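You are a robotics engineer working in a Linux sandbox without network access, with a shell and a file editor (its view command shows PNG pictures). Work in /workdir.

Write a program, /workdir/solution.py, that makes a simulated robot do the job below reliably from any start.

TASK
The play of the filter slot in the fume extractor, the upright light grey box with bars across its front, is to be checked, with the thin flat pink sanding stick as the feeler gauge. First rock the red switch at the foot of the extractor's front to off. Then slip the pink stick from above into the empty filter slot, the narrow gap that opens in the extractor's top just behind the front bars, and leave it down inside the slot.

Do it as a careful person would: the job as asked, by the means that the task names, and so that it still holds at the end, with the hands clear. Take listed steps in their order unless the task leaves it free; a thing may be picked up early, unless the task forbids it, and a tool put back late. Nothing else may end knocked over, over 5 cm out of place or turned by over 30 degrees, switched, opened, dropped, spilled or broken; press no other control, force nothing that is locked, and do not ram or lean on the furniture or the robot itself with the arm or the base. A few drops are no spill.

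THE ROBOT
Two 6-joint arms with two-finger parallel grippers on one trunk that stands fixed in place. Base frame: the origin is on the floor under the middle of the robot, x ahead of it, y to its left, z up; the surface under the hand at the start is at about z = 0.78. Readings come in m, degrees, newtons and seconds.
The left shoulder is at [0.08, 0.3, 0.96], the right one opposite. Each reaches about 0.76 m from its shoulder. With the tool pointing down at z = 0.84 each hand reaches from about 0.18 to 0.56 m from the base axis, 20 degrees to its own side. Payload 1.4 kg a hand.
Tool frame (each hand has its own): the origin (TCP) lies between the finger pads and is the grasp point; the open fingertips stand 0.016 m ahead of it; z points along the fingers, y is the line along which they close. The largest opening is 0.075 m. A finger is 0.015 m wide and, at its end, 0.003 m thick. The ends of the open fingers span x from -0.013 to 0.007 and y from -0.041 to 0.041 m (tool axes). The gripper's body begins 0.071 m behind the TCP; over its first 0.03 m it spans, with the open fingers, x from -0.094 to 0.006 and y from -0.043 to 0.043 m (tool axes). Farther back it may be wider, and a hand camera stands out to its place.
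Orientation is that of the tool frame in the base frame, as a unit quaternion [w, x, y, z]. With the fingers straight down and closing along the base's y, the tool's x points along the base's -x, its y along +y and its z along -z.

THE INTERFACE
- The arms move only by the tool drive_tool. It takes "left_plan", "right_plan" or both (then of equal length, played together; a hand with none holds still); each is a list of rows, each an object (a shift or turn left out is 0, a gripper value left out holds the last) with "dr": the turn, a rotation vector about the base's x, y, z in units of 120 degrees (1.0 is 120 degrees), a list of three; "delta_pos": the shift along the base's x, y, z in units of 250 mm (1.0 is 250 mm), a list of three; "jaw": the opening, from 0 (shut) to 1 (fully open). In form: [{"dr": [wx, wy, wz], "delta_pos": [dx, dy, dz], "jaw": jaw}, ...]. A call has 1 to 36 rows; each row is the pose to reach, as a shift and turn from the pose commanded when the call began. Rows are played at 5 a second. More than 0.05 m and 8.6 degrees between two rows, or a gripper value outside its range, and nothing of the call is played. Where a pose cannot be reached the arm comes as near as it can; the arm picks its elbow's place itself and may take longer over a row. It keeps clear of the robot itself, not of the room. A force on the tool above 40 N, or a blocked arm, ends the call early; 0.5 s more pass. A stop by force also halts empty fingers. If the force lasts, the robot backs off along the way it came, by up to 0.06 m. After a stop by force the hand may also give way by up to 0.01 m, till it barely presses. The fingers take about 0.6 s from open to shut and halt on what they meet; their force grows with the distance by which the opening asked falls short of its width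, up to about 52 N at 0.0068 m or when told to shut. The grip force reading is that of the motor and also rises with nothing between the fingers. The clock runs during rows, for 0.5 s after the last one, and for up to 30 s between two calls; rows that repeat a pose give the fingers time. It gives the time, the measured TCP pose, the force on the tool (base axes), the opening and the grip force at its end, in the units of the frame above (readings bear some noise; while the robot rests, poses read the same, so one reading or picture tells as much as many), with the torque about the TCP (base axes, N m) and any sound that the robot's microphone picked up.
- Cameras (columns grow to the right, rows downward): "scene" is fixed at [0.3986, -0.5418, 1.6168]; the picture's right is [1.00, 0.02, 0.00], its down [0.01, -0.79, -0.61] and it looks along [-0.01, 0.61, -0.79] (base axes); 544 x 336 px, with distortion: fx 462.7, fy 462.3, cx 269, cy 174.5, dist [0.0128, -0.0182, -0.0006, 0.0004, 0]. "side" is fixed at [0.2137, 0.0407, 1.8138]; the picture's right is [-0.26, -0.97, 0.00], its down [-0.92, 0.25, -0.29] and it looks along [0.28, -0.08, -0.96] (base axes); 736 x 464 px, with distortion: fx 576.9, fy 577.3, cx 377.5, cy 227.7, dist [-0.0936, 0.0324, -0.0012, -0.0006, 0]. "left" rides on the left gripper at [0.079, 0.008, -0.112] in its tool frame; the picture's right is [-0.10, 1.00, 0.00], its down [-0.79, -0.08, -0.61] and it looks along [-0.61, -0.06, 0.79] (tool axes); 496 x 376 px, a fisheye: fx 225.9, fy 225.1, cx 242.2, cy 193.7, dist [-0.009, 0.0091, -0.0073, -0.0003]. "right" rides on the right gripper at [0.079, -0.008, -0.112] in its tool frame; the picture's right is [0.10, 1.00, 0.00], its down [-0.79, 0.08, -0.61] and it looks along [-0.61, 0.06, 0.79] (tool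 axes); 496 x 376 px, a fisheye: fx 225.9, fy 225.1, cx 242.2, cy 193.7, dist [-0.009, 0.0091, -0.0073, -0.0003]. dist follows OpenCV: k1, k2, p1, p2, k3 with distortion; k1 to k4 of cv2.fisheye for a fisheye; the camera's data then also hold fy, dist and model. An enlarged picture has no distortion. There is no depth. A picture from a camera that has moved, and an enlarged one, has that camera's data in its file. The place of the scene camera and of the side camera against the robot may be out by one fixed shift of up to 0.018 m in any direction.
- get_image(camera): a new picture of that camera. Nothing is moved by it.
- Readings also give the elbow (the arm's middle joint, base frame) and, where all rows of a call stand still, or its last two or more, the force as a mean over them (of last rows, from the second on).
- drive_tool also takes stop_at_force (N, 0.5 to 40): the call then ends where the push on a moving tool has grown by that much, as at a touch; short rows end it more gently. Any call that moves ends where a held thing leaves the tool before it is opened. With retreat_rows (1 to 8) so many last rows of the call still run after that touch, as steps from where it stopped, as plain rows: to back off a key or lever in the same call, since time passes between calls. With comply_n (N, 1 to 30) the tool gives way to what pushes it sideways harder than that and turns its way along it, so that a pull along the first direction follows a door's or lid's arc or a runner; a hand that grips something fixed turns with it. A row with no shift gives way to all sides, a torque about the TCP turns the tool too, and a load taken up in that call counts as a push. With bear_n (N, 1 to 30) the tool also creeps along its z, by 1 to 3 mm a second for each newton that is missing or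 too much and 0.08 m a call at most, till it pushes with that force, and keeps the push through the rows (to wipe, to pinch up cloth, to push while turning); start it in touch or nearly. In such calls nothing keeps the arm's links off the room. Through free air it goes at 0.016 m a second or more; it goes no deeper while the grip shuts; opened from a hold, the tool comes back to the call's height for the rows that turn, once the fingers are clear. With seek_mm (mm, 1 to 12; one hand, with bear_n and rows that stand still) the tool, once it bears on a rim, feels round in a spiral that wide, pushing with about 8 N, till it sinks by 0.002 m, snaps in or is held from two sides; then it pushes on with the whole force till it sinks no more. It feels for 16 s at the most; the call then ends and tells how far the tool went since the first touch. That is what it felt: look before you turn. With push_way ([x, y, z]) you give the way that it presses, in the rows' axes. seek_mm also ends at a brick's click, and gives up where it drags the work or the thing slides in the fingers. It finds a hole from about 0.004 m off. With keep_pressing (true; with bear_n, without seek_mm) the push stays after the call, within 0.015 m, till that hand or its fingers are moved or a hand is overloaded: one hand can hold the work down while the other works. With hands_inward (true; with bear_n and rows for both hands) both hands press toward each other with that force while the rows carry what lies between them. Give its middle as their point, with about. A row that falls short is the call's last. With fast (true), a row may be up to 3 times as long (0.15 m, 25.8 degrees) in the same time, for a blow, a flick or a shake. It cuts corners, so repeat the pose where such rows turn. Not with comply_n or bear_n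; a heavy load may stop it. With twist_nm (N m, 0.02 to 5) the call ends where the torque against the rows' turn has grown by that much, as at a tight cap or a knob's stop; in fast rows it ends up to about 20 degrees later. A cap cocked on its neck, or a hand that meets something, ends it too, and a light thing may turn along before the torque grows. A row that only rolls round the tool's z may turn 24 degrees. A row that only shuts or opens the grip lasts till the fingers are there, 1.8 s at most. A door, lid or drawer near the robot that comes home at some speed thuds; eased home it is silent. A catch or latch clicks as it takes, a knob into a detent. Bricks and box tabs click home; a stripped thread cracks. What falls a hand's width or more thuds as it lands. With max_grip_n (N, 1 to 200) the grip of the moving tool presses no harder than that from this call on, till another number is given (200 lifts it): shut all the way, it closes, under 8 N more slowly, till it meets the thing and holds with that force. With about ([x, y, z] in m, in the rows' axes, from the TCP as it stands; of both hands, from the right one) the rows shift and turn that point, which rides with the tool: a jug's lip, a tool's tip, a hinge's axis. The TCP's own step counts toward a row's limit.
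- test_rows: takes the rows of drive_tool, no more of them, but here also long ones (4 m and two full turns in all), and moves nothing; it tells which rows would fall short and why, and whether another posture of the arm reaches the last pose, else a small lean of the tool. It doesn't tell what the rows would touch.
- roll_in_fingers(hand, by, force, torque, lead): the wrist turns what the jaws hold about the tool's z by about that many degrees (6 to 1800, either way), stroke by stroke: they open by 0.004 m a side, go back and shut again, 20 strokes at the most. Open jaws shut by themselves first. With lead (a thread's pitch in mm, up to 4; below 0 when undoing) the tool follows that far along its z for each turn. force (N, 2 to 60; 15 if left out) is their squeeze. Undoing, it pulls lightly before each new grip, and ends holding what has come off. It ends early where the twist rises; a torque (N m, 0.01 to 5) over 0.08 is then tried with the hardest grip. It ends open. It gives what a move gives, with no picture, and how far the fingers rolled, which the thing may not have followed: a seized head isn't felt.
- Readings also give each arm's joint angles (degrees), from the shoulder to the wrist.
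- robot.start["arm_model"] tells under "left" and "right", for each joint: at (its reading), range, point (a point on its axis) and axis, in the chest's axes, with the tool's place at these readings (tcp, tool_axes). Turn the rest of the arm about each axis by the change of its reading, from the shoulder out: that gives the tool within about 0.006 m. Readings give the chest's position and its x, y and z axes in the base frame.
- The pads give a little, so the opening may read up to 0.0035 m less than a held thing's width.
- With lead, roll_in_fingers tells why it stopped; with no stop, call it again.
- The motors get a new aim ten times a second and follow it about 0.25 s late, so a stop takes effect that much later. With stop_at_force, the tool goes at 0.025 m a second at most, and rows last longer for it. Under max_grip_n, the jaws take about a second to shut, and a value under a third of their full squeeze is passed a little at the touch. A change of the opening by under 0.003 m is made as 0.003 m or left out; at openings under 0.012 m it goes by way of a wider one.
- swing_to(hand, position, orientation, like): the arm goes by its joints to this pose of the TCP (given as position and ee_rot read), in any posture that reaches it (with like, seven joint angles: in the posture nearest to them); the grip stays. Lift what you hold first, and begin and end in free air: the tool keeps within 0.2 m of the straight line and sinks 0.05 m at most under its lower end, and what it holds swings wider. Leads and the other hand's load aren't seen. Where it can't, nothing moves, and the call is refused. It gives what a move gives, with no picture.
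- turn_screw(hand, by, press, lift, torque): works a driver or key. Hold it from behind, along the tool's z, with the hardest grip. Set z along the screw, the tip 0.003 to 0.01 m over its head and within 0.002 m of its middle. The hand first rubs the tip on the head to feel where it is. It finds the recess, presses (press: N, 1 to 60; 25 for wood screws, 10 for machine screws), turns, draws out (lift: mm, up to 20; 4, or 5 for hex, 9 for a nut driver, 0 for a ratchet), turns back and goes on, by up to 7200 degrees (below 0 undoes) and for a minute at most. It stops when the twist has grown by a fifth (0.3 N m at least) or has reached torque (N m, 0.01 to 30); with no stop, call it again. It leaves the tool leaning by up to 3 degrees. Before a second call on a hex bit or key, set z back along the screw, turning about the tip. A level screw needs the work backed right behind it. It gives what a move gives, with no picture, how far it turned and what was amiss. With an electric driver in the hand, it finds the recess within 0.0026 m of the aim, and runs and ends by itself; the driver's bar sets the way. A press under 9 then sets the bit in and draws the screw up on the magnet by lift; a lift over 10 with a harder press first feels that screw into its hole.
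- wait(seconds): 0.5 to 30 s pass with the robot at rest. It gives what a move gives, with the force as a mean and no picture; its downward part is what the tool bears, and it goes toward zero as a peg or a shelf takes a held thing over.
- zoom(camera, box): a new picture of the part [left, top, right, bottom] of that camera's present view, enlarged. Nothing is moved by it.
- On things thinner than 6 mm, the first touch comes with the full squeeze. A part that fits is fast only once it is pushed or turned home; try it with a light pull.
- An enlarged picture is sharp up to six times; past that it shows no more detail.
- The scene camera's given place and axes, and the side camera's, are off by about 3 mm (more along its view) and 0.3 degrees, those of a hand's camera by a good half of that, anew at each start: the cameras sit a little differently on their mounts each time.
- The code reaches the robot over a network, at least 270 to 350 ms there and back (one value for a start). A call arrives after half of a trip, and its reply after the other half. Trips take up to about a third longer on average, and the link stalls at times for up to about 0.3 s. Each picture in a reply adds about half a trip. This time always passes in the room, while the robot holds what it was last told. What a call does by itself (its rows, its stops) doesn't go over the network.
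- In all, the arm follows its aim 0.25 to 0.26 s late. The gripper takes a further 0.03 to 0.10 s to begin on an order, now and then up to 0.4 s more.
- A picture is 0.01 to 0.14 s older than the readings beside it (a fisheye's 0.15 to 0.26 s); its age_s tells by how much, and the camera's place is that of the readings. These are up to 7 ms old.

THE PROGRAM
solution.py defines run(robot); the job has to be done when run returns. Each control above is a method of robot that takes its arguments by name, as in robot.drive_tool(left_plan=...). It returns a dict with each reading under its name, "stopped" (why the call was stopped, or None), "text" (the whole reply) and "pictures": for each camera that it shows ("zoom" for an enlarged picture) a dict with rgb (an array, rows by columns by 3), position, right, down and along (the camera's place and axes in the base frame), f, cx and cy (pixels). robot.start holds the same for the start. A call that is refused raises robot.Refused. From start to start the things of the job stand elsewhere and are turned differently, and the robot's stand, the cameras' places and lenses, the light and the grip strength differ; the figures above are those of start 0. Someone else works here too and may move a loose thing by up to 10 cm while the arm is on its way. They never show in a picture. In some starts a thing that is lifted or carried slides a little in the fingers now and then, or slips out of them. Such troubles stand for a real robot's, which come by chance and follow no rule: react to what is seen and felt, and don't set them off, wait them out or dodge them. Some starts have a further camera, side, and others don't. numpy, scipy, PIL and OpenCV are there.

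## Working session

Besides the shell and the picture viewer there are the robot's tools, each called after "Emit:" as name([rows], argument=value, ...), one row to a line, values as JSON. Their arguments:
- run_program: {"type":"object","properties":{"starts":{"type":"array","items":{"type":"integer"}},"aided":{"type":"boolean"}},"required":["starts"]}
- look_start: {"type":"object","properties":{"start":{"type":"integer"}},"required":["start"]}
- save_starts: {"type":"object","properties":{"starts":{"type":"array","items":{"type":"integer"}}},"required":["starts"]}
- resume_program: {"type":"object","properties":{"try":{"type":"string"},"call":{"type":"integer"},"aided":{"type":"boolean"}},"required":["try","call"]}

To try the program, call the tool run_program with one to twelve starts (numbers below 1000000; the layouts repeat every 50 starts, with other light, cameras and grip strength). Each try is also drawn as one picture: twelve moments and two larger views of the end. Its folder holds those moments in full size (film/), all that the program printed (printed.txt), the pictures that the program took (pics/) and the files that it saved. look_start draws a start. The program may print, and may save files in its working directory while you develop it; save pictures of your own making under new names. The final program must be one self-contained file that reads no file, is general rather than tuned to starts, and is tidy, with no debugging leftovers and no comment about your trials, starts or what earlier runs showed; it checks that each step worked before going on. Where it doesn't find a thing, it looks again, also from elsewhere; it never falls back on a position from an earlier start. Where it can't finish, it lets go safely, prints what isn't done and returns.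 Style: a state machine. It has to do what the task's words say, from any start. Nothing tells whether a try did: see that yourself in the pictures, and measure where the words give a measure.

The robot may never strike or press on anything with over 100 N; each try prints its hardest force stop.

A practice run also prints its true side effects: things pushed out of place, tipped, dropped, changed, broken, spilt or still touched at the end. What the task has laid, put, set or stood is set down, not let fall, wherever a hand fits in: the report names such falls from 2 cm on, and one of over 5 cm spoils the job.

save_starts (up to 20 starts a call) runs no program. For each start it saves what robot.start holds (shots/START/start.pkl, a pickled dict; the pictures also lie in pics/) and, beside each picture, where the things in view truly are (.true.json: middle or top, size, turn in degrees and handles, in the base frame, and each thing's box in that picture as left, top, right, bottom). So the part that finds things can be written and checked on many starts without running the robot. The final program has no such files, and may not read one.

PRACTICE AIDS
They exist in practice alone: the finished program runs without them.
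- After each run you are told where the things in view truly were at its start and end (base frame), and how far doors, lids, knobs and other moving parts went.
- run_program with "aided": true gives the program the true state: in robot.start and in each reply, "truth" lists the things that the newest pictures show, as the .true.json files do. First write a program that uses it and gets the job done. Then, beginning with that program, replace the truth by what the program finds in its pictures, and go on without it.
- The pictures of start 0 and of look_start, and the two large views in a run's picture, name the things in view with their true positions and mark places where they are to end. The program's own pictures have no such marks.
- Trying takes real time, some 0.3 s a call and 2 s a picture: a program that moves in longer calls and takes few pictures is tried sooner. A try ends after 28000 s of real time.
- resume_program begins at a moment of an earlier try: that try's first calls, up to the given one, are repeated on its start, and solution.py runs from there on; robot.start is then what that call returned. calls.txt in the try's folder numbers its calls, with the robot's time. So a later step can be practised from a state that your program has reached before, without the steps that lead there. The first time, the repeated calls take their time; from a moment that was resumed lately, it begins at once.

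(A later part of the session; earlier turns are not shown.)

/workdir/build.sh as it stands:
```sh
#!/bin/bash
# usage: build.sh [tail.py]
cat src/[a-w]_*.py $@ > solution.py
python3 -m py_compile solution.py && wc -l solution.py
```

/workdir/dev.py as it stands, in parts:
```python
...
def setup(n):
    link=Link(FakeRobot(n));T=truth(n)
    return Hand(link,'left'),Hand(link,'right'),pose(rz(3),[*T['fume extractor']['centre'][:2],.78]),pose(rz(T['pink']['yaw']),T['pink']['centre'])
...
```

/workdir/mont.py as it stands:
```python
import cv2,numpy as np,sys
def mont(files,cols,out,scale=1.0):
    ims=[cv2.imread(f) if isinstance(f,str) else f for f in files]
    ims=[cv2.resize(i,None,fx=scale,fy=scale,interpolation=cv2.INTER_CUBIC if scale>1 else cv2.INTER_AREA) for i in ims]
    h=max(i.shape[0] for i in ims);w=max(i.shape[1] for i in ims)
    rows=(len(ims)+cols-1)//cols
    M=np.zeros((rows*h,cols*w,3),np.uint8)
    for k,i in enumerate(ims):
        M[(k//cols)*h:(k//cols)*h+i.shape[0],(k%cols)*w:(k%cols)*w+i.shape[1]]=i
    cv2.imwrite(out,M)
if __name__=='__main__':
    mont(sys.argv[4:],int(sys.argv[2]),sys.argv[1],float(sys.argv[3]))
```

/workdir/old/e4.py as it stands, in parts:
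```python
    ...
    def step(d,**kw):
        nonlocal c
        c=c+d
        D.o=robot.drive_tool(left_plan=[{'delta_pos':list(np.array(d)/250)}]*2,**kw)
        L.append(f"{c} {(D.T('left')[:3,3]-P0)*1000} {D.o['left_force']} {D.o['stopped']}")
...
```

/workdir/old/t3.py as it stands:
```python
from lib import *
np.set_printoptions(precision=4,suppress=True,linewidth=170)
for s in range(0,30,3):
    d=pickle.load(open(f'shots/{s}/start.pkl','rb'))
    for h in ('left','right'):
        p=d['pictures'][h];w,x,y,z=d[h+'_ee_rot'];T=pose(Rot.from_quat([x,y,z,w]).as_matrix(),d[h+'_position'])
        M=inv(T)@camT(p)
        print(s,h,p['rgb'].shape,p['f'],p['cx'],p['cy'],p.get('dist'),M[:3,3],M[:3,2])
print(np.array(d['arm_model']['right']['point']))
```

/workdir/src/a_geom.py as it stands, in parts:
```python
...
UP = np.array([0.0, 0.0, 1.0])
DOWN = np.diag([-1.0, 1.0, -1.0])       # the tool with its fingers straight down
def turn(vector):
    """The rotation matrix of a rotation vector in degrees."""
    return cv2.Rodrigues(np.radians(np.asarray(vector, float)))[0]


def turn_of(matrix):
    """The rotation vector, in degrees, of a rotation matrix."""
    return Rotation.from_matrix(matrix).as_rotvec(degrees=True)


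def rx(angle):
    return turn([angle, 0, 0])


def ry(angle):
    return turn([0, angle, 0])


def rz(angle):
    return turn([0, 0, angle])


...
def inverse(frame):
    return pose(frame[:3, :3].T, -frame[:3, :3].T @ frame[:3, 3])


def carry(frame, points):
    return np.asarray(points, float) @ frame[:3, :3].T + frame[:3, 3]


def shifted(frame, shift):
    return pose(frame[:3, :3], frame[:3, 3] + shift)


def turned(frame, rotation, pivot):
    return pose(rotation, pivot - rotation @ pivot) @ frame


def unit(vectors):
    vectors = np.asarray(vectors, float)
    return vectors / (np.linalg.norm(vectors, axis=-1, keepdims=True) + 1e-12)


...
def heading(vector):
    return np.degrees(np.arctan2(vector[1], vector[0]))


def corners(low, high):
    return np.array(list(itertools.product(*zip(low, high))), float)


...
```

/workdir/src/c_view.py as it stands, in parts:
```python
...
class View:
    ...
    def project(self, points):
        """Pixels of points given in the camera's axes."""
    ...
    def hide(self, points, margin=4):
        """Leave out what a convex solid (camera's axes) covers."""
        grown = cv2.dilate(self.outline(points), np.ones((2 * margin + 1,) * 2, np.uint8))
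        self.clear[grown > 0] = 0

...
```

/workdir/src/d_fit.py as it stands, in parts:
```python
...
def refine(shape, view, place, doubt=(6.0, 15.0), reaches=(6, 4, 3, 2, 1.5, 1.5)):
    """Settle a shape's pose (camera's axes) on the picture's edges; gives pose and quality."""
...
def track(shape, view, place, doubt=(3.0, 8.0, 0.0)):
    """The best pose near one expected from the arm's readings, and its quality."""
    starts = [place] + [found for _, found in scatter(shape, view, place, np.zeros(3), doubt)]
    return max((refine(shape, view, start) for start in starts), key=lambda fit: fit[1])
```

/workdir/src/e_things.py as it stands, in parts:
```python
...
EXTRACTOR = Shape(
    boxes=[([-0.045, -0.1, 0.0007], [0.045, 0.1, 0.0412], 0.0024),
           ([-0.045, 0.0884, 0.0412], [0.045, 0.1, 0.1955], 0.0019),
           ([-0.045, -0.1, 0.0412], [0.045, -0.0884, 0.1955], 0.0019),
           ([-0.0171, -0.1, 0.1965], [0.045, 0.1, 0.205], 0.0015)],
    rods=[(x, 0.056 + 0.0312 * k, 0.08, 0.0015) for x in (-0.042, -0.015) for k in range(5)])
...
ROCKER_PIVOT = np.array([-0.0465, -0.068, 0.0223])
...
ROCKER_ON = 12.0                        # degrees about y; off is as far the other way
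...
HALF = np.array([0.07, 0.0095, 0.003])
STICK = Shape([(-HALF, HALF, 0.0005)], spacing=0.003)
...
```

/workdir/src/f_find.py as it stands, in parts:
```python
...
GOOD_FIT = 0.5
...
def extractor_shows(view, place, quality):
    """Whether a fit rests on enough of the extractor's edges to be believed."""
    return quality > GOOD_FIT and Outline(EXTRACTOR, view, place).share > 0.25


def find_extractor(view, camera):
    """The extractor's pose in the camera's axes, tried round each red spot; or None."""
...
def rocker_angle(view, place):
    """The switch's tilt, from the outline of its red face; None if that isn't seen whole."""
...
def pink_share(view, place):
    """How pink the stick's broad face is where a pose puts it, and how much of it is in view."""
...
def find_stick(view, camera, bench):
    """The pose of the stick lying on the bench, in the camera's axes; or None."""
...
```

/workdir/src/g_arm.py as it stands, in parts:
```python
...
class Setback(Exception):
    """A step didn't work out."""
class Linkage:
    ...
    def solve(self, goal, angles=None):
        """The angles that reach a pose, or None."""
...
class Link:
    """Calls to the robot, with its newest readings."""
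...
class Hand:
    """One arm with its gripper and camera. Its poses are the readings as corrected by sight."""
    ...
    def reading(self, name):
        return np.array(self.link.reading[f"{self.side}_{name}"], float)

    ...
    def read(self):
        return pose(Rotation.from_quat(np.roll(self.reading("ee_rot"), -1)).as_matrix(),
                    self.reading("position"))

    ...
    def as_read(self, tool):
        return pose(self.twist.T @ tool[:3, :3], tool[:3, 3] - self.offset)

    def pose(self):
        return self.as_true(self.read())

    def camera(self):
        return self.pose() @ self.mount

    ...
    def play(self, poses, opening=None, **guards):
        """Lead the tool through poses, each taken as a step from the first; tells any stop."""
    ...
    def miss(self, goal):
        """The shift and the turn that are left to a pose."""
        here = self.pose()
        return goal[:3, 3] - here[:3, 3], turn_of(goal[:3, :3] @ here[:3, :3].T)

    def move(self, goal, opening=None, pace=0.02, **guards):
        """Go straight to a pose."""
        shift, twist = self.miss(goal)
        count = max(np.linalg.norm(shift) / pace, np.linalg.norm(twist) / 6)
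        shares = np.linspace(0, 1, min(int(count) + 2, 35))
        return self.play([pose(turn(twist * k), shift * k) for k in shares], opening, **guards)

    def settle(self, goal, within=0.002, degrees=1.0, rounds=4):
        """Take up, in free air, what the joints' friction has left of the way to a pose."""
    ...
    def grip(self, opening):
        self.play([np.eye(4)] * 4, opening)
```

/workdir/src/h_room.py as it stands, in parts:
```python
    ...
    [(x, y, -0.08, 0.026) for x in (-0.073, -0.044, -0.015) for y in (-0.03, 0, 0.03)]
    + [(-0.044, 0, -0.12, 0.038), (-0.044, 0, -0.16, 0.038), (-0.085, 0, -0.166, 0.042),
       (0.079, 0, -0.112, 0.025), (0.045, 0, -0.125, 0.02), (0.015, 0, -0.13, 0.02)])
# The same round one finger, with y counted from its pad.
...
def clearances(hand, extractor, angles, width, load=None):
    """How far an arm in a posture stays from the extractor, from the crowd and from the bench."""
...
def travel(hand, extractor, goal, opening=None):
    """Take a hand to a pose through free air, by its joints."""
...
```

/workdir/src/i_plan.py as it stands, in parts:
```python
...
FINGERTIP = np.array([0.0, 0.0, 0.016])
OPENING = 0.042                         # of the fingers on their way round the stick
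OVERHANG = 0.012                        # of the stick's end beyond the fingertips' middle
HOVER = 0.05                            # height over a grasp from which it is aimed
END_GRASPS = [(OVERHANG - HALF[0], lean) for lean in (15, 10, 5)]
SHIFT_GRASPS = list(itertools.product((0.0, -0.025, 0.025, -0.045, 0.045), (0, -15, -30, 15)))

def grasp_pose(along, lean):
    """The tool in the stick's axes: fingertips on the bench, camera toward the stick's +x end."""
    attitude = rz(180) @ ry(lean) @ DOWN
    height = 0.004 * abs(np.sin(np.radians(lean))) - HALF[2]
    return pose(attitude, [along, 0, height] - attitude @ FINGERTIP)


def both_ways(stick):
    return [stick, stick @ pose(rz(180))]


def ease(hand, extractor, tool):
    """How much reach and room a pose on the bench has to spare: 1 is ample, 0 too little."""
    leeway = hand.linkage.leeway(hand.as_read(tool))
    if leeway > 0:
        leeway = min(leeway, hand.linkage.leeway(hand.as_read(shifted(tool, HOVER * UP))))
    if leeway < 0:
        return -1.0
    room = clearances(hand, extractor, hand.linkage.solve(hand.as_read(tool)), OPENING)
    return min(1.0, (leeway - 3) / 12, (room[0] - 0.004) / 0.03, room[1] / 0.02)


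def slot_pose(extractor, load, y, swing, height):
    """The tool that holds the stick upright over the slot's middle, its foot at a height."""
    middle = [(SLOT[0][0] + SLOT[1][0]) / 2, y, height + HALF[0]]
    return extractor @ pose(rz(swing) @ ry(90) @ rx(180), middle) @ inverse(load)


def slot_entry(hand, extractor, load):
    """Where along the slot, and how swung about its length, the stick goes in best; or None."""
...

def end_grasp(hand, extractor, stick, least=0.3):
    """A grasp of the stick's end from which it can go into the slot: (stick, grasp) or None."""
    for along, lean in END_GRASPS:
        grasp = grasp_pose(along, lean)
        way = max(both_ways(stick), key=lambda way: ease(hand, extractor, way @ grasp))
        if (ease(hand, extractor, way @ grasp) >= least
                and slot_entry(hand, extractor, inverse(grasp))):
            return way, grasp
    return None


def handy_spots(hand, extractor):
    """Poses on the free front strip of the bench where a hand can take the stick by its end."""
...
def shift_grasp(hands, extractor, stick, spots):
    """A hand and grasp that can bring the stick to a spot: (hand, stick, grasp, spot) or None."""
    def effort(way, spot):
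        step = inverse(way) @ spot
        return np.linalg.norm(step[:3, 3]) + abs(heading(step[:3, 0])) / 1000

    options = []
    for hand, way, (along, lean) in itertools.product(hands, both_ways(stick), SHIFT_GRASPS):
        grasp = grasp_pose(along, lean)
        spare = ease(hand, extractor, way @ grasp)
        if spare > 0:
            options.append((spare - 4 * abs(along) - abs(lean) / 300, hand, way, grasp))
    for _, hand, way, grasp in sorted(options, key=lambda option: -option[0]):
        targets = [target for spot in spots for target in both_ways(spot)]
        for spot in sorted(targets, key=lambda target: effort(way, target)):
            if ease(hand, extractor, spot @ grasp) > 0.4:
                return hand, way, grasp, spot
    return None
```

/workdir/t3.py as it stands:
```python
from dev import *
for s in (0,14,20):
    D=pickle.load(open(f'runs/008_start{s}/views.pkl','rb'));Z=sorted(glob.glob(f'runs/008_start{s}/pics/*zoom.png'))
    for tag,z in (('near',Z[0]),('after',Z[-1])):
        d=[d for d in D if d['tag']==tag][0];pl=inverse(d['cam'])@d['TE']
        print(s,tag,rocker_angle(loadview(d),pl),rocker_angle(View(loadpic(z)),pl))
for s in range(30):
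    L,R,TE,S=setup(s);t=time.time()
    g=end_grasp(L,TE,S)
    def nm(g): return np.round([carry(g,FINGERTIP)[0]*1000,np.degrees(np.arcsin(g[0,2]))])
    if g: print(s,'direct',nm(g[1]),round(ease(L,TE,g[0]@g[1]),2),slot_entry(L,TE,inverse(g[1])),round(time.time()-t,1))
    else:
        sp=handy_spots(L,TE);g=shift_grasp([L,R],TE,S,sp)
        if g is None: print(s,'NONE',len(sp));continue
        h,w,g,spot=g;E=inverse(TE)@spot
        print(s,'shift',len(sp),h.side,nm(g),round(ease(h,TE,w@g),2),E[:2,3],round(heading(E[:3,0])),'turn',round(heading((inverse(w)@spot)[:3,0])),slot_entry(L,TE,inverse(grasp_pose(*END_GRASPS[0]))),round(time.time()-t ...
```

```bash
cd /workdir; python3 - <<'E'
s=open('/workdir/src/i_plan.py').read()
s=s.replace('''HOVER = 0.05                            # height over a grasp from which it is aimed
''','''HOVER = 0.018                           # height over a grasp from which it is aimed
''')
s=s.replace('''SHIFT_GRASPS = list(itertools.product((0.0, -0.025, 0.025, -0.045, 0.045), (0, -15, -30, 15)))''',
'''SHIFT_GRASPS = list(itertools.product((0.0, -0.02, 0.02, -0.04, 0.04, -0.058, 0.058),
                                      (15, 0, -15, -30, -40)))''')
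a=s.index('def ease(');b=s.index('def slot_pose')
s=s[:a]+'''def above(hand, tool, height):
    """A pose raised by a height, leaning outward where the wrist needs that."""
    lifted = shifted(tool, height * UP)
    axis = unit(np.cross(tool[:3, 3] - hand.linkage.points[0], UP))
    for lean in range(0, 41, 4):
        raised = turned(lifted, turn(lean * axis), lifted[:3, 3])
        if hand.linkage.leeway(hand.as_read(raised)) > 2:
            return raised
    return lifted


def ease(hand, extractor, tool):
    """How much reach and room a pose on the bench has to spare: 1 is ample, 0 too little."""
    leeway = hand.linkage.leeway(hand.as_read(tool))
    if leeway < 0:
        return -1.0
    room = clearances(hand, extractor, hand.linkage.solve(hand.as_read(tool)), OPENING)
    return min(1.0, (leeway - 2) / 15, (room[0] - 0.004) / 0.03, room[1] / 0.02)


'''+s[b:]
open('/workdir/src/i_plan.py','w').write(s)
E
python3 t3.py | tail -30
```

```text
0 shift 10 left [-20. -15.] 0.63 [-0.05  0.24] 90 turn 30 (0.055, 0) 0.9
1 direct [-58.  15.] 1.0 (0.04, 0) 0.0
2 shift 14 left [20.  0.] 0.65 [-0.05  0.24] 90 turn 17 (0.04, 0) 0.8
3 shift 15 left [  0. -40.] 1.0 [-0.05  0.28] 90 turn -38 (0.04, 0) 1.1
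4 shift 10 left [  0. -15.] 1.0 [-0.08  0.28] -105 turn 59 (0.055, 0) 0.9
5 direct [-58.  15.] 0.67 (0.04, 0) 0.0
6 direct [-58.  15.] 0.62 (0.04, 0) 0.0
7 direct [-58.  15.] 1.0 (0.04, 0) 0.0
8 direct [-58.  10.] 0.53 (0.04, 0) 0.0
9 shift 9 left [ 58. -40.] 1.0 [-0.08  0.2 ] 75 turn -101 (0.04, 0) 0.9
10 direct [-58.  15.] 0.63 (0.04, 0) 0.0
11 shift 14 left [  0. -40.] 1.0 [-0.05  0.28] 90 turn -48 (0.04, 0) 1.0
12 direct [-58.  15.] 1.0 (0.04, 0) 0.0
13 shift 18 left [  0. -40.] 1.0 [-0.08  0.2 ] 90 turn -77 (0.04, 0) 0.9
14 shift 21 left [  0. -30.] 1.0 [-0.05  0.2 ] 90 turn -45 (0.04, 0) 1.0
15 shift 18 left [  0. -30.] 1.0 [-0.05  0.28] 105 turn -14 (0.04, 0) 1.0
16 shift 15 left [ 58. -40.] 0.86 [-0.08  0.2 ] 90 turn -9 (0.04, 0) 0.8
17 direct [-58.  10.] 0.38 (0.04, 0) 0.0
18 NONE 18
19 direct [-58.  15.] 1.0 (0.04, 0) 0.0
20 shift 15 left [  0. -15.] 1.0 [-0.05  0.28] 90 turn -47 (0.04, 0) 0.9
21 shift 18 left [  0. -15.] 1.0 [-0.08  0.28] 105 turn -70 (0.04, 0) 0.9
22 direct [-58.  15.] 1.0 (0.04, 0) 0.0
23 direct [-58.   5.] 0.51 (0.04, 0) 0.0
24 shift 14 left [0. 0.] 1.0 [-0.08  0.24] -105 turn 8 (0.04, 0) 0.7
25 shift 14 left [0. 0.] 0.92 [-0.05  0.28] 90 turn 14 (0.04, 0) 0.8
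26 shift 19 left [  0. -30.] 1.0 [-0.08  0.2 ] 90 turn -48 (0.04, 0) 0.9
27 shift 19 left [ 20. -40.] 1.0 [-0.08  0.2 ] 90 turn -73 (0.04, 0) 0.9
28 shift 10 left [  0. -15.] 1.0 [-0.08  0.28] -105 turn 52 (0.055, 0) 0.8
29 shift 15 left [ 40. -40.] 1.0 [-0.08  0.2 ] 90 turn -9 (0.04, 0) 1.1
```

```bash
cd /workdir; cat > t4.py <<'E'
from dev import *
L,R,TE,S=setup(18)
for k,way in enumerate(both_ways(S)):
  for along in (-.058,0,.058):
    for lean in (15,0,-15,-40):
      o=[]
      for roll in (0,5,10,-5,-10):
        G=way@pose(rx(roll))@grasp_pose(along,lean);q=L.linkage.solve(G)
        o.append('-' if q is None else f"{L.linkage.leeway(G):.0f} {(clearances(L,TE,q,.042)[:2]*1000).round()} q4={q[3]:.0f} q6={q[5]:.0f}")
      if any(x!='-' for x in o): print(round(heading(way[:3,0])),along,lean,' | '.join(o))
E
python3 t4.py
```

```text
-83 -0.058 15 28 [147.  -6.] q4=57 q6=90 | 28 [147.   8.] q4=48 q6=90 | 28 [146.  22.] q4=38 q6=90 | 20 [148. -20.] q4=68 q6=90 | 7 [149. -34.] q4=81 q6=90
-83 -0.058 0 23 [112. -10.] q4=61 q6=95 | 23 [111.   6.] q4=50 q6=95 | 23 [110.  22.] q4=41 q6=95 | 16 [112. -25.] q4=72 q6=95 | -1 [113. -40.] q4=87 q6=95
-83 -0.058 -15 17 [ 81. -13.] q4=67 q6=101 | 16 [81.  3.] q4=57 q6=102 | 16 [80. 20.] q4=47 q6=102 | 8 [ 82. -29.] q4=80 q6=101 | -
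-83 -0.058 -40 - | 2 [48. -2.] q4=79 q6=116 | 1 [47. 12.] q4=69 q6=117 | - | -
-83 0 15 21 [ 90. -11.] q4=56 q6=97 | 21 [89.  4.] q4=46 q6=97 | 21 [88. 18.] q4=37 q6=97 | 21 [ 90. -25.] q4=67 q6=97 | 7 [ 91. -38.] q4=80 q6=96
-83 0 0 16 [ 54. -13.] q4=63 q6=102 | 16 [53.  2.] q4=52 q6=102 | 15 [52. 18.] q4=43 q6=103 | 13 [ 55. -29.] q4=75 q6=102 | -
-83 0 -15 10 [ 23. -16.] q4=74 q6=108 | 9 [23.  0.] q4=63 q6=109 | 9 [22. 17.] q4=53 q6=109 | - | -
-83 0.058 15 14 [ 32. -14.] q4=56 q6=104 | 14 [31.  0.] q4=46 q6=104 | 14 [30. 15.] q4=37 q6=104 | 15 [ 33. -28.] q4=67 q6=103 | -4 [ 33. -42.] q4=83 q6=103
-83 0.058 0 10 [ -4. -16.] q4=68 q6=108 | 9 [-5. -1.] q4=56 q6=109 | 9 [-6. 15.] q4=46 q6=109 | -4 [ -3. -32.] q4=84 q6=108 | -
-83 0.058 -15 - | 3 [-25.  -3.] q4=72 q6=115 | 2 [-25.  14.] q4=61 q6=116 | - | -
97 -0.058 0 - | - | - | 6 [-28.  -5.] q4=70 q6=-62 | 23 [-29.  11.] q4=57 q6=-62
97 -0.058 -15 13 [ 23. -18.] q4=65 q6=-67 | - | - | 28 [22. -2.] q4=53 q6=-66 | 40 [20. 15.] q4=43 q6=-66
97 -0.058 -40 36 [ 77. -14.] q4=46 q6=-72 | 24 [ 78. -29.] q4=57 q6=-72 | 7 [ 79. -42.] q4=71 q6=-73 | 46 [77.  2.] q4=37 q6=-72 | 46 [76. 17.] q4=27 q6=-72
97 0 15 - | - | - | 3 [-14.  -6.] q4=76 q6=-62 | 20 [-15.   8.] q4=63 q6=-62
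97 0 0 10 [ 31. -18.] q4=72 q6=-69 | - | - | 26 [30. -2.] q4=59 q6=-68 | 38 [29. 14.] q4=49 q6=-67
97 0 -15 26 [ 81. -15.] q4=61 q6=-73 | 9 [ 82. -32.] q4=74 q6=-74 | - | 38 [80.  1.] q4=50 q6=-73 | 45 [78. 18.] q4=40 q6=-73
97 0 -40 37 [135. -11.] q4=51 q6=-80 | 26 [136. -26.] q4=62 q6=-81 | 10 [137. -40.] q4=75 q6=-81 | 38 [135.   4.] q4=41 q6=-80 | 38 [134.  20.] q4=32 q6=-80
97 0.058 15 10 [ 45. -17.] q4=75 q6=-69 | - | - | 25 [44. -3.] q4=63 q6=-68 | 35 [43. 11.] q4=53 q6=-68
97 0.058 0 23 [ 89. -15.] q4=65 q6=-75 | 7 [ 90. -31.] q4=78 q6=-75 | - | 34 [88.  1.] q4=54 q6=-74 | 44 [86. 17.] q4=44 q6=-74
97 0.058 -15 29 [139. -12.] q4=59 q6=-80 | 17 [140. -28.] q4=71 q6=-80 | - | 38 [137.   4.] q4=49 q6=-80 | 39 [136.  21.] q4=39 q6=-79
97 0.058 -40 29 [193.  -7.] q4=58 q6=-89 | 20 [194. -21.] q4=68 q6=-89 | 6 [195. -35.] q4=82 q6=-89 | 29 [192.   8.] q4=48 q6=-89 | 29 [192.  23.] q4=38 q6=-89
```

```bash
cd /workdir; python3 - <<'E'
s=open('/workdir/src/h_room.py').read()
s=s.replace('''(-0.044, 0, -0.16, 0.038), (-0.085, 0, -0.166, 0.042),
       (0.079''','''(-0.044, 0, -0.16, 0.038),
       (0.079''')
open('/workdir/src/h_room.py','w').write(s)
s=open('/workdir/src/i_plan.py').read()
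a=s.index('def ease(');b=s.index('def slot_pose')
s=s[:a]+'''def ease(hand, extractor, tool):
    """The reach and room that a pose on the bench leaves: 0 too little, 0.5 fair, 1 ample."""
    leeway = hand.linkage.leeway(hand.as_read(tool))
    if leeway < 0:
        return 0.0
    case, crowd, _ = clearances(hand, extractor, hand.linkage.solve(hand.as_read(tool)), OPENING)
    marks = 0.0, 0.5, 1.0
    return min(np.interp(leeway, (2, 7, 17), marks), np.interp(case, (0.004, 0.016, 0.034), marks),
               np.interp(crowd, (-0.03, 0.008, 0.02), marks))


'''+s[b:]
s=s.replace('least=0.3','least=0.5').replace('spot @ grasp) > 0.4','spot @ grasp) > 0.55')
open('/workdir/src/i_plan.py','w').write(s)

s=open('/workdir/src/f_find.py').read()
s+='''def follow_stick(view, place):
    """The stick's pose (camera's axes) close to where it is expected; or None."""
    starts = [place @ pose(place=[along, across, 0])
              for along, across in itertools.product((0, -0.006, 0.006), (0, -0.005, 0.005))]
    place, quality = max((refine(STICK, view, start, (2.0, 10.0), (8, 6, 4, 3, 2, 1.5, 1.5))
                          for start in starts), key=lambda fit: fit[1])
    pink, seen = pink_share(view, place)
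    return place if quality > GOOD_FIT and pink > 0.5 and seen > 0.15 else None


def levelled(frame):
    return pose(rz(heading(frame[:3, 0])), frame[:3, 3])


'''
open('/workdir/src/f_find.py','w').write(s)
E
cat > src/j_job.py <<'E'
# --------------------------------------------------------------------------
# The job
# --------------------------------------------------------------------------

# Poses near the robot from which a hand looks over the bench: (x, y outward, z, pitch, swing).
LOOKOUTS = [(0.31, 0.25, 1.04, 45, -18), (0.31, 0.2, 1.0, 25, -20), (0.28, 0.3, 1.06, 50, -40),
            (0.28, 0.3, 1.06, 45, 10), (0.28, 0.14, 1.0, 15, -30)]
PARKED = (0.26, 0.36, 1.0, 30, 0)


def station(hand, x, y, z, pitch, swing):
    return pose(rz(hand.outward * swing) @ ry(-pitch) @ DOWN, [x, hand.outward * y, z])


class Job:
    """A state machine: each state does one step, checks it and returns the next state."""

    def __init__(self, robot):
        self.link = Link(robot)
        self.left, self.right = Hand(self.link, "left"), Hand(self.link, "right")
        self.hand = self.left           # the hand at work on the stick
        self.extractor = None
        self.stick = self.grasp = self.spot = self.entry = None
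        self.switched_off = self.slotted = False

    def run(self):
        state = self.draw_back
        for _ in range(40):
            try:
                state = state()
            except Setback as setback:
                print(f"Setback in {state.__name__}: {setback}")
                return
            if state is None:
                return

    # ---- Helpers

    def sight(self, hand):
        """Look with a hand and correct it by the extractor: (view, its pose there or None)."""
        view = hand.look()
        clear = view.clear.copy()
        if hand.load is not None:
            view.hide(carry(inverse(hand.mount) @ hand.load, corners(-HALF, HALF)), 5)
        place, quality = None, 0.0
        if self.extractor is not None:
            place, quality = track(EXTRACTOR, view, inverse(hand.camera()) @ self.extractor,
                                   (3.5, 10.0, 0.0))
        if place is None or not extractor_shows(view, place, quality):
            place = find_extractor(view, hand.camera())
        view.clear = clear
        if place is None:
            return view, None
        tool = inverse(hand.mount @ place)
        if self.extractor is not None:
            shift, twist = hand.miss(self.extractor @ tool)
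        if self.extractor is None or np.linalg.norm(shift) > 0.04 or np.linalg.norm(twist) > 10:
            facing = levelled(hand.camera() @ place)[:3, :3]
            self.extractor = pose(facing, hand.pose()[:3, 3] - facing @ tool[:3, 3])
        hand.correct(self.extractor @ inverse(place))
        return view, place

    def must_sight(self, hand):
        view, place = self.sight(hand)
        if place is None:
            raise Setback("the extractor is not where it was")
        return view, place

    def park(self, hand):
        travel(hand, self.extractor, station(hand, *PARKED))

    # ---- The extractor and its switch

    def draw_back(self):
        for hand in (self.left, self.right):
            here = hand.pose()
            hand.move(pose(here[:3, :3], [min(here[0, 3], 0.3), here[1, 3], 0.95]), 0.0)
        return self.seek_extractor

    def seek_extractor(self):
        for lookout, hand in itertools.product(LOOKOUTS, (self.right, self.left)):
            hand.move(station(hand, *lookout))
            if self.sight(hand)[1] is not None:
                return self.switch_off
        raise Setback("the extractor was not found")

    def read_switch(self, hand):
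        view, place = self.must_sight(hand)
        middle = view.project(carry(place, ROCKER_PIVOT))
        box = np.clip([middle - 45, middle + 45], 0, view.size).astype(int).ravel().tolist()
        angle = rocker_angle(hand.look(box), place)
        return rocker_angle(view, place) if angle is None else angle

    def switch_off(self):
        hand = self.right
        attitude = ry(-45) @ DOWN @ rz(90 * hand.outward)
        tip = FINGERTIP + [-0.001, 0.002 * hand.outward, 0]

        def aim(x, z):
            return self.extractor @ pose(attitude, [x, ROCKER_PIVOT[1], z] - attitude @ tip)

        def depth():
            return carry(inverse(self.extractor) @ hand.pose(), tip)[0]

        travel(hand, self.extractor, aim(-0.125, 0.08), 0.0)
        self.must_sight(hand)
        hand.move(aim(-0.095, 0.04))
        angle = self.read_switch(hand)
        for height in (0.015, 0.017, 0.013):
            if angle is not None and angle < -ROCKER_ON / 4:
                break
            hand.move(aim(-0.078, height))
            self.must_sight(hand)
            for _ in range(12):
                if depth() < -0.062:
                    hand.move(aim(depth() + 0.003, height))
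            resting = hand.reading("force")
            push = pose(place=self.extractor[:3, :3] @ [0.003, 0, -0.0006])
            for _ in range(14):
                hand.play([np.eye(4), push])
                if ("click" in self.link.reading["text"] or depth() > -0.048
                        or np.linalg.norm(hand.reading("force") - resting) > 10):
                    break
            hand.move(aim(-0.085, 0.02))
            hand.move(aim(-0.095, 0.04))
            angle = self.read_switch(hand)
        if angle is None or angle > -ROCKER_ON / 4:
            raise Setback("the switch did not go over")
        self.switched_off = True
        self.park(hand)
        return self.seek_stick

    # ---- Picking up the stick

    def spot_stick(self, hand):
        view, _ = self.sight(hand)
        place = find_stick(view, hand.camera(), self.extractor[2, 3])
        return None if place is None else levelled(hand.camera() @ place)

    def seek_stick(self):
        for hand, lookout in itertools.product((self.left, self.right), LOOKOUTS[1:]):
            travel(hand, self.extractor, station(hand, *lookout), 0.0)
            self.stick = self.spot_stick(hand)
            if self.stick is not None:
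                return self.choose_grasp
        raise Setback("the pink stick was not found")

    def choose_grasp(self):
        self.stick[2, 3] = self.extractor[2, 3] + HALF[2]
        plan = end_grasp(self.left, self.extractor, self.stick)
        if plan is not None:
            self.hand, (self.stick, self.grasp), self.spot = self.left, plan, None
            return self.close_in
        plan = shift_grasp([self.left], self.extractor, self.stick,
                           handy_spots(self.left, self.extractor))
        if plan is None:
            raise Setback("no hand can take the stick where it lies")
        self.hand, self.stick, self.grasp, self.spot = plan
        return self.close_in

    def close_in(self):
        hand = self.hand
        travel(hand, self.extractor, above(hand, self.stick @ self.grasp, 0.08), OPENING)
        seen = self.spot_stick(hand)
        if seen is None:
            return self.seek_stick
        seen = max(both_ways(seen), key=lambda way: way[:3, 0] @ self.stick[:3, 0])
        step, self.stick = inverse(self.stick) @ seen, seen
        if np.linalg.norm(step[:2, 3]) > 0.025 or abs(heading(step[:3, 0])) > 10:
            return self.choose_grasp
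        for height in (0.04, HOVER):
            hand.move(above(hand, self.stick @ self.grasp, height))
            hand.settle(above(hand, self.stick @ self.grasp, height), 0.003, 1.5, 2)
            place = follow_stick(hand.look(), inverse(hand.camera()) @ self.stick)
            if place is None:
                raise Setback("the stick is no longer under the hand")
            self.stick = levelled(hand.camera() @ place)
        return self.take

    def touch_down(self, hand, goal):
        hand.settle(shifted(goal, 0.01 * UP), 0.002, 1.0, 3)
        for _ in range(3):
            hand.move(shifted(goal, -0.01 * UP), pace=0.004, stop_at_force=5)
            if hand.miss(goal)[0][2] > -0.004:
                return

    def take(self):
        hand = self.hand
        self.touch_down(hand, self.stick @ self.grasp)
        hand.grip(0.0)
        if not 0.012 < hand.reading("width") < 0.023:
            raise Setback("the fingers missed the stick")
        hand.load = inverse(self.grasp)
        hand.move(above(hand, hand.pose(), 0.035), pace=0.01)
        self.see_load(hand, hand.look())
        return self.bring_to_slot if self.spot is None else self.lay_handy

    def see_load(self, hand, view):
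        place = follow_stick(view, inverse(hand.mount) @ hand.load)
        if place is None:
            raise Setback("the stick is not in the fingers")
        hand.load = hand.mount @ place

    def lay_handy(self):
        hand = self.hand
        goal = self.spot @ self.grasp
        travel(hand, self.extractor, above(hand, goal, 0.035))
        self.sight(hand)
        self.touch_down(hand, goal)
        hand.grip(OPENING)
        hand.load = None
        hand.move(above(hand, hand.pose(), 0.06))
        self.stick = self.spot.copy()
        return self.choose_grasp

    # ---- Putting it into the slot

    def over_slot(self, height, back=0.0):
        tool = slot_pose(self.extractor, self.hand.load, *self.entry, height)
        return shifted(tool, -back * self.extractor[:3, 0])

    def bring_to_slot(self):
        hand = self.hand
        self.entry = slot_entry(hand, self.extractor, hand.load)
        travel(hand, self.extractor, self.over_slot(0.09, 0.08))
        self.see_load(hand, self.must_sight(hand)[0])
        hand.settle(self.over_slot(0.11, 0.06))
        self.see_load(hand, self.must_sight(hand)[0])
        hand.move(self.over_slot(0.235, 0.06))
        self.see_load(hand, hand.look())
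        hand.move(self.over_slot(0.235))
        return self.lower

    def lower(self):
        hand = self.hand
        hand.settle(self.over_slot(0.22))
        for height in (0.195, 0.17, 0.14, 0.11, 0.085, 0.065):
            self.see_load(hand, self.sight(hand)[0])
            hand.move(self.over_slot(height), pace=0.005, stop_at_force=6)
            hand.settle(self.over_slot(height), 0.0025, 1.5, 2)
        self.see_load(hand, self.sight(hand)[0])
        hand.move(self.over_slot(0.055), pace=0.003, stop_at_force=5)
        self.see_load(hand, self.sight(hand)[0])
        return self.let_go

    def let_go(self):
        hand = self.hand
        hand.grip(0.03)
        hand.load = None
        hand.move(shifted(hand.pose(), 0.015 * UP), pace=0.005)
        hand.move(shifted(hand.pose(), 0.02 * UP - 0.07 * self.extractor[:3, 0]))
        self.sight(hand)
        self.park(hand)
        return None


def run(robot):
    Job(robot).run()
E
cat > tail.py <<'E'


# ======== development only ========
import pickle as _pk, time as _time, traceback as _tb
_plain_run = run
def run(robot):
    np.set_printoptions(precision=1,suppress=True,linewidth=220)
    LOG=open('log.txt','w');data=[];J=[]
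    def log(*a): print(*a,file=LOG,flush=True)
    def inE(T):
        E=inverse(J[0].extractor)@T;return E
    def stick_truth(link):
        t=[t for t in link.reading.get('truth',[]) if t['name']=='sanding stick'];e=[t for t in link.reading.get('truth',[]) if t['name']=='fume extractor']
        if e: J[1:]=[pose(rz(e[0]['yaw']+90),[*e[0]['centre'][:2],.78])]
        if not t or len(J)<2: return ''
        t=min(t,key=lambda t:carry(inverse(J[1]),t['centre'])[0])
        c=carry(inverse(J[1]),t['centre'])
        return '' if c[0]>.06 and c[1]<0 else f"TRUE {c*1000} yaw {t['yaw']-3} tilt {t['tilt']} foot {(t['foot_top_z'][0]-.78)*1000:.0f}"
    _call=Link.call
    def call(self,name,**a):
        r=_call(self,name,**a)
        if name=='drive_tool' and J:
            side='left' if 'left_plan' in a else 'right';h=getattr(J[0],side)
            T=h.pose() if J[0].extractor is None else inE(h.pose())
            snd=[l for l in r['text'].split('\n') if l.startswith('heard')]
            ld='' if h.load is None else f"foot {carry(T@h.load,[HALF[0],0,0])*1000} ax {(T@h.load)[:3,0]*57.3}"
            log(f"  {r['t']:.0f}s {side[0]} n{len(a[side+'_plan'])} tip",carry(T,FINGERTIP)*1000,'F',np.array(r[side+'_force']),'w %.1f g %.0f'%(r[side+'_width']*1000,r[side+'_grip_force']),ld,r['stopped'] or '',*snd)
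        return r
    Link.call=call
    _look=Hand.look
    def look(h,box=None):
        V=_look(h,box)
        data.append(dict(tag=state[0],side=h.side,cam=h.camera(),TE=J[0].extractor,mount=h.mount,w=h.reading('width'),load=h.load,stick=J[0].stick,truth=h.link.reading.get('truth'),
            V=dict(rgb=V.rgb,f=V.focal[0],fy=V.focal[1],cx=V.centre[0],cy=V.centre[1],model=V.model,dist=V.dist,right=V.frame[:3,0],down=V.frame[:3,1],along=V.frame[:3,2],position=V.frame[:3,3])))
        log(f'  look {len(data)-1}',h.side[0],box or '',stick_truth(h.link))
        return V
    Hand.look=look
    _cor=Hand.correct
    def correct(h,c): _cor(h,c);log('    fix',h.offset*1000,turn_of(h.twist))
    Hand.correct=correct
    state=['']
    def wrap(name):
        f=getattr(Job,name)
        def g(self,*a,**k):
            if not J: J.append(self)
            if not a and not k and name!='run':
                state[0]=name
                ex=''
                if self.stick is not None and name in('choose_grasp','close_in','take'):
                    E=inE(self.stick);ex=f"stick {E[:3,3]*1000} {heading(E[:3,0]):.0f}"
                    if name=='close_in': ex+=f" grasp {carry(self.grasp,FINGERTIP)[0]*1000:.0f} lean {np.degrees(np.arcsin(self.grasp[0,2])):.0f} {'direct' if self.spot is None else 'shift'}"
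                log('==',name,ex)
            try: r=f(self,*a,**k)
            except Setback as e:
                log('!! setback',name,e);raise
            if name=='read_switch': log('    rocker',r)
            if name=='see_load':
                h=a[0];E=inE(h.pose()@h.load);S=inverse(h.load)
                log('    load tip',carry(S,FINGERTIP)*1000,'lean %.1f'%np.degrees(np.arcsin(S[0,2])),'side %.1f'%np.degrees(np.arcsin(S[0,1])),'centre',E[:3,3]*1000,'ax',E[:3,0]*57.3)
            return r
        g.__name__=name;setattr(Job,name,g)
    for n,f in list(vars(Job).items()):
        if callable(f) and not n.startswith('_') and not isinstance(f,staticmethod): wrap(n)
    t0=_time.process_time()
    try: _plain_run(robot)
    except Exception: log(_tb.format_exc());raise
    finally:
        log('cpu',round(_time.process_time()-t0));_pk.dump(data,open('views.pkl','wb'))
E
./build.sh tail.py; python3 t3.py | tail -30 | cut -c1-60 | paste - - 
```

```text
1207 solution.py
0 shift 11 left [0. 0.] 0.62 [-0.05  0.24] 90 turn 30 (0.055	1 direct [-58.  15.] 1.0 (0.04, 0) 0.0
2 shift 14 left [0. 0.] 0.96 [-0.05  0.24] 90 turn 17 (0.04,	3 shift 15 left [  0. -40.] 1.0 [-0.05  0.28] 90 turn -38 (0
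4 shift 11 left [  0. -15.] 1.0 [-0.08  0.28] -105 turn 59 (	5 direct [-58.  15.] 0.75 (0.04, 0) 0.0
6 direct [-58.  15.] 0.69 (0.04, 0) 0.0	7 direct [-58.  15.] 1.0 (0.04, 0) 0.0
8 direct [-58.  10.] 0.61 (0.04, 0) 0.0	9 shift 9 left [ 58. -40.] 1.0 [-0.08  0.2 ] 75 turn -101 (0
10 direct [-58.  15.] 0.72 (0.04, 0) 0.0	11 shift 14 left [  0. -40.] 1.0 [-0.05  0.28] 90 turn -48 (
12 direct [-58.  15.] 1.0 (0.04, 0) 0.0	13 shift 18 left [  0. -40.] 1.0 [-0.08  0.2 ] 90 turn -77 (
14 shift 21 left [  0. -30.] 1.0 [-0.05  0.2 ] 90 turn -45 (	15 shift 18 left [  0. -30.] 1.0 [-0.05  0.28] 105 turn -14 
16 shift 15 left [ 58. -40.] 0.88 [-0.08  0.2 ] 90 turn -9 (	17 direct [-58.   5.] 0.59 (0.04, 0) 0.0
18 shift 18 left [0. 0.] 0.22 [-0.05  0.24] -90 turn -4 (0.0	19 direct [-58.  15.] 1.0 (0.04, 0) 0.0
20 shift 15 left [  0. -15.] 1.0 [-0.05  0.28] 90 turn -47 (	21 shift 18 left [  0. -15.] 1.0 [-0.08  0.28] 105 turn -70 
22 direct [-58.  15.] 1.0 (0.04, 0) 0.0	23 direct [-58.   5.] 0.59 (0.04, 0) 0.0
24 shift 14 left [0. 0.] 1.0 [-0.08  0.24] -105 turn 8 (0.04	25 shift 14 left [0. 0.] 0.94 [-0.05  0.28] 90 turn 14 (0.04
26 shift 21 left [  0. -30.] 1.0 [-0.08  0.2 ] 90 turn -48 (	27 shift 21 left [ 20. -40.] 1.0 [-0.08  0.2 ] 90 turn -73 (
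28 shift 11 left [  0. -15.] 1.0 [-0.08  0.28] -105 turn 52 	29 shift 15 left [ 40. -40.] 1.0 [-0.08  0.2 ] 90 turn -9 (0
```

Emit:
run_program(starts=[1,20], aided=true)

```text
start 1: the program ran to its end; ended at 168 s after 70 calls; force stops 0; side effects: none; picture: runs/009_start1/film.png
truly, at the start (base frame, m): extractor switch middle [0.427, -0.163, 0.803], turned to 12.0 degrees (shut -12.0, open 12.0); sanding stick middle [0.401, 0.206, 0.783], turned -92.0 degrees; extractor filter slot top [0.446, -0.094, 0.824], turned -87.0 degrees; airbrush needle stop middle [0.545, 0.295, 0.939], turned to 0.0 degrees (shut 0.0, open 270.0); fume extractor cord middle [0.526, -0.222, 0.807]; sanding stick middle [0.555, -0.274, 0.783], turned -90.0 degrees; airbrush holder middle [0.577, 0.315, 0.852], turned -90.0 degrees; airbrush middle [0.591, 0.345, 0.908], turned -134.0 degrees; sanding stick middle [0.585, -0.27, 0.783], turned -92.0 degrees; fume extractor middle [0.474, -0.093, 0.882], turned -87.0 degrees; extractor rotor middle [0.487, -0.092, 0.899], turned to 0.1 degrees (shut 0.0, open 360.0); fume extractor plug middle [0.597, -0.161, 0.801], turned -83.0 degrees; pressure knob middle [0.645, -0.23, 0.916], turned to 150.0 degrees (shut 0.0, open 300.0); airbrush cup lid middle [0.63, 0.175, 0.785], turned -90.0 degrees; braided air hose middle [0.575, 0.074, 0.799]; tank drain lever middle [0.698, -0.308, 0.864], turned to 0.0 degrees (shut 0.0, open 90.0)
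truly, at the end (base frame, m): extractor switch middle [0.427, -0.163, 0.802], turned to -12.0 degrees (shut -12.0, open 12.0); sanding stick middle [0.401, 0.206, 0.783], turned -92.0 degrees; extractor filter slot top [0.446, -0.094, 0.824], turned -87.0 degrees; airbrush needle stop middle [0.545, 0.295, 0.939], turned to 0.0 degrees (shut 0.0, open 270.0); airbrush middle [0.591, 0.345, 0.908], turned -134.0 degrees; fume extractor cord middle [0.526, -0.222, 0.807]; airbrush holder middle [0.577, 0.315, 0.852], turned -90.0 degrees; extractor rotor middle [0.487, -0.092, 0.899], turned to 0.1 degrees (shut 0.0, open 360.0); braided air hose middle [0.575, 0.074, 0.799]; fume extractor middle [0.474, -0.093, 0.882], turned -87.0 degrees; sanding stick middle [0.555, -0.274, 0.783], turned -90.0 degrees; airbrush cup lid middle [0.63, 0.175, 0.785], turned -90.0 degrees; sanding stick middle [0.585, -0.27, 0.783], turned -92.0 degrees; pressure knob middle [0.645, -0.23, 0.916], turned to 150.0 degrees (shut 0.0, open 300.0); spring cover plate middle [0.682, 0.171, 0.844], turned -90.0 degrees; narrow armour strip middle [0.697, 0.195, 0.845], turned -90.0 degrees
truly, parts that move: extractor switch turns from -12 (shut) to 12 (open) degrees: 12 at the start, -12 to 12 on the way, -12 at the end; airbrush needle stop turns from 0 (shut) to 270 (open) degrees: 0 at the start, 0 to 0 on the way, 0 at the end; extractor rotor turns from 0 (shut) to 360 (open) degrees: 0.1 at the start, 0.1 to 0.1 on the way, 0.1 at the end; pressure knob turns from 0 (shut) to 300 (open) degrees: 150 at the start, 150 to 150 on the way, 150 at the end; tank drain lever turns from 0 (shut) to 90 (open) degrees: 0 at the start, 0 to 0 on the way, 0 at the end; compressor switch turns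 from -12 (shut) to 12 (open) degrees: 12 at the start, 12 to 12 on the way, 12 at the end; airbrush trigger turns from 0 (shut) to 22 (open) degrees: -0 at the start, -0 to -0 on the way, -0 at the end

start 20: the program ran to its end; ended at 177 s after 105 calls; force stops 0; side effects: none; picture: runs/009_start20/film.png
truly, at the start (base frame, m): extractor switch middle [0.527, -0.163, 0.803], turned to 12.0 degrees (shut -12.0, open 12.0); sanding stick middle [0.494, 0.194, 0.783], turned -40.0 degrees; extractor filter slot top [0.546, -0.094, 0.824], turned -87.0 degrees; fume extractor cord middle [0.626, -0.222, 0.807]; airbrush needle stop middle [0.645, 0.295, 0.939], turned to 0.0 degrees (shut 0.0, open 270.0); fume extractor middle [0.574, -0.093, 0.882], turned -87.0 degrees; sanding stick middle [0.655, -0.274, 0.783], turned -90.0 degrees; extractor rotor middle [0.587, -0.092, 0.899], turned to 0.1 degrees (shut 0.0, open 360.0); airbrush holder middle [0.677, 0.315, 0.852], turned -90.0 degrees; sanding stick middle [0.685, -0.27, 0.783], turned -92.0 degrees; airbrush middle [0.691, 0.345, 0.908], turned -134.0 degrees; airbrush trigger middle [0.705, 0.354, 0.919], turned to -0.0 degrees (shut 0.0, open 22.0); fume extractor plug middle [0.697, -0.161, 0.801], turned -83.0 degrees; pressure knob middle [0.745, -0.23, 0.916], turned to 150.0 degrees (shut 0.0, open 300.0); braided air hose middle [0.675, 0.074, 0.799]; airbrush cup lid middle [0.73, 0.175, 0.785], turned -90.0 degrees
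truly, at the end (base frame, m): extractor switch middle [0.527, -0.163, 0.802], turned to -12.0 degrees (shut -12.0, open 12.0); sanding stick middle [0.547, -0.056, 0.895], turned -86.0 degrees; extractor filter slot top [0.546, -0.094, 0.824], turned -87.0 degrees; airbrush needle stop middle [0.645, 0.295, 0.939], turned to 0.0 degrees (shut 0.0, open 270.0); fume extractor cord middle [0.626, -0.222, 0.807]; extractor rotor middle [0.587, -0.092, 0.899], turned to 0.0 degrees (shut 0.0, open 360.0); fume extractor middle [0.574, -0.093, 0.882], turned -87.0 degrees
truly, parts that move: extractor switch turns from -12 (shut) to 12 (open) degrees: 12 at the start, -12 to 12 on the way, -12 at the end; airbrush needle stop turns from 0 (shut) to 270 (open) degrees: 0 at the start, 0 to 0 on the way, 0 at the end; extractor rotor turns from 0 (shut) to 360 (open) degrees: 0.1 at the start, 0 to 0.1 on the way, 0 at the end; airbrush trigger turns from 0 (shut) to 22 (open) degrees: -0 at the start, -0 to -0 on the way, -0 at the end; pressure knob turns from 0 (shut) to 300 (open) degrees: 150 at the start, 150 to 150 on the way, 150 at the end; tank drain lever turns from 0 (shut) to 90 (open) degrees: 0 at the start, 0 to 0 on the way, 0 at the end; compressor switch turns from -12 (shut) to 12 (open) degrees: 12 at the start, 12 to 12 on the way, 12 at the end
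```

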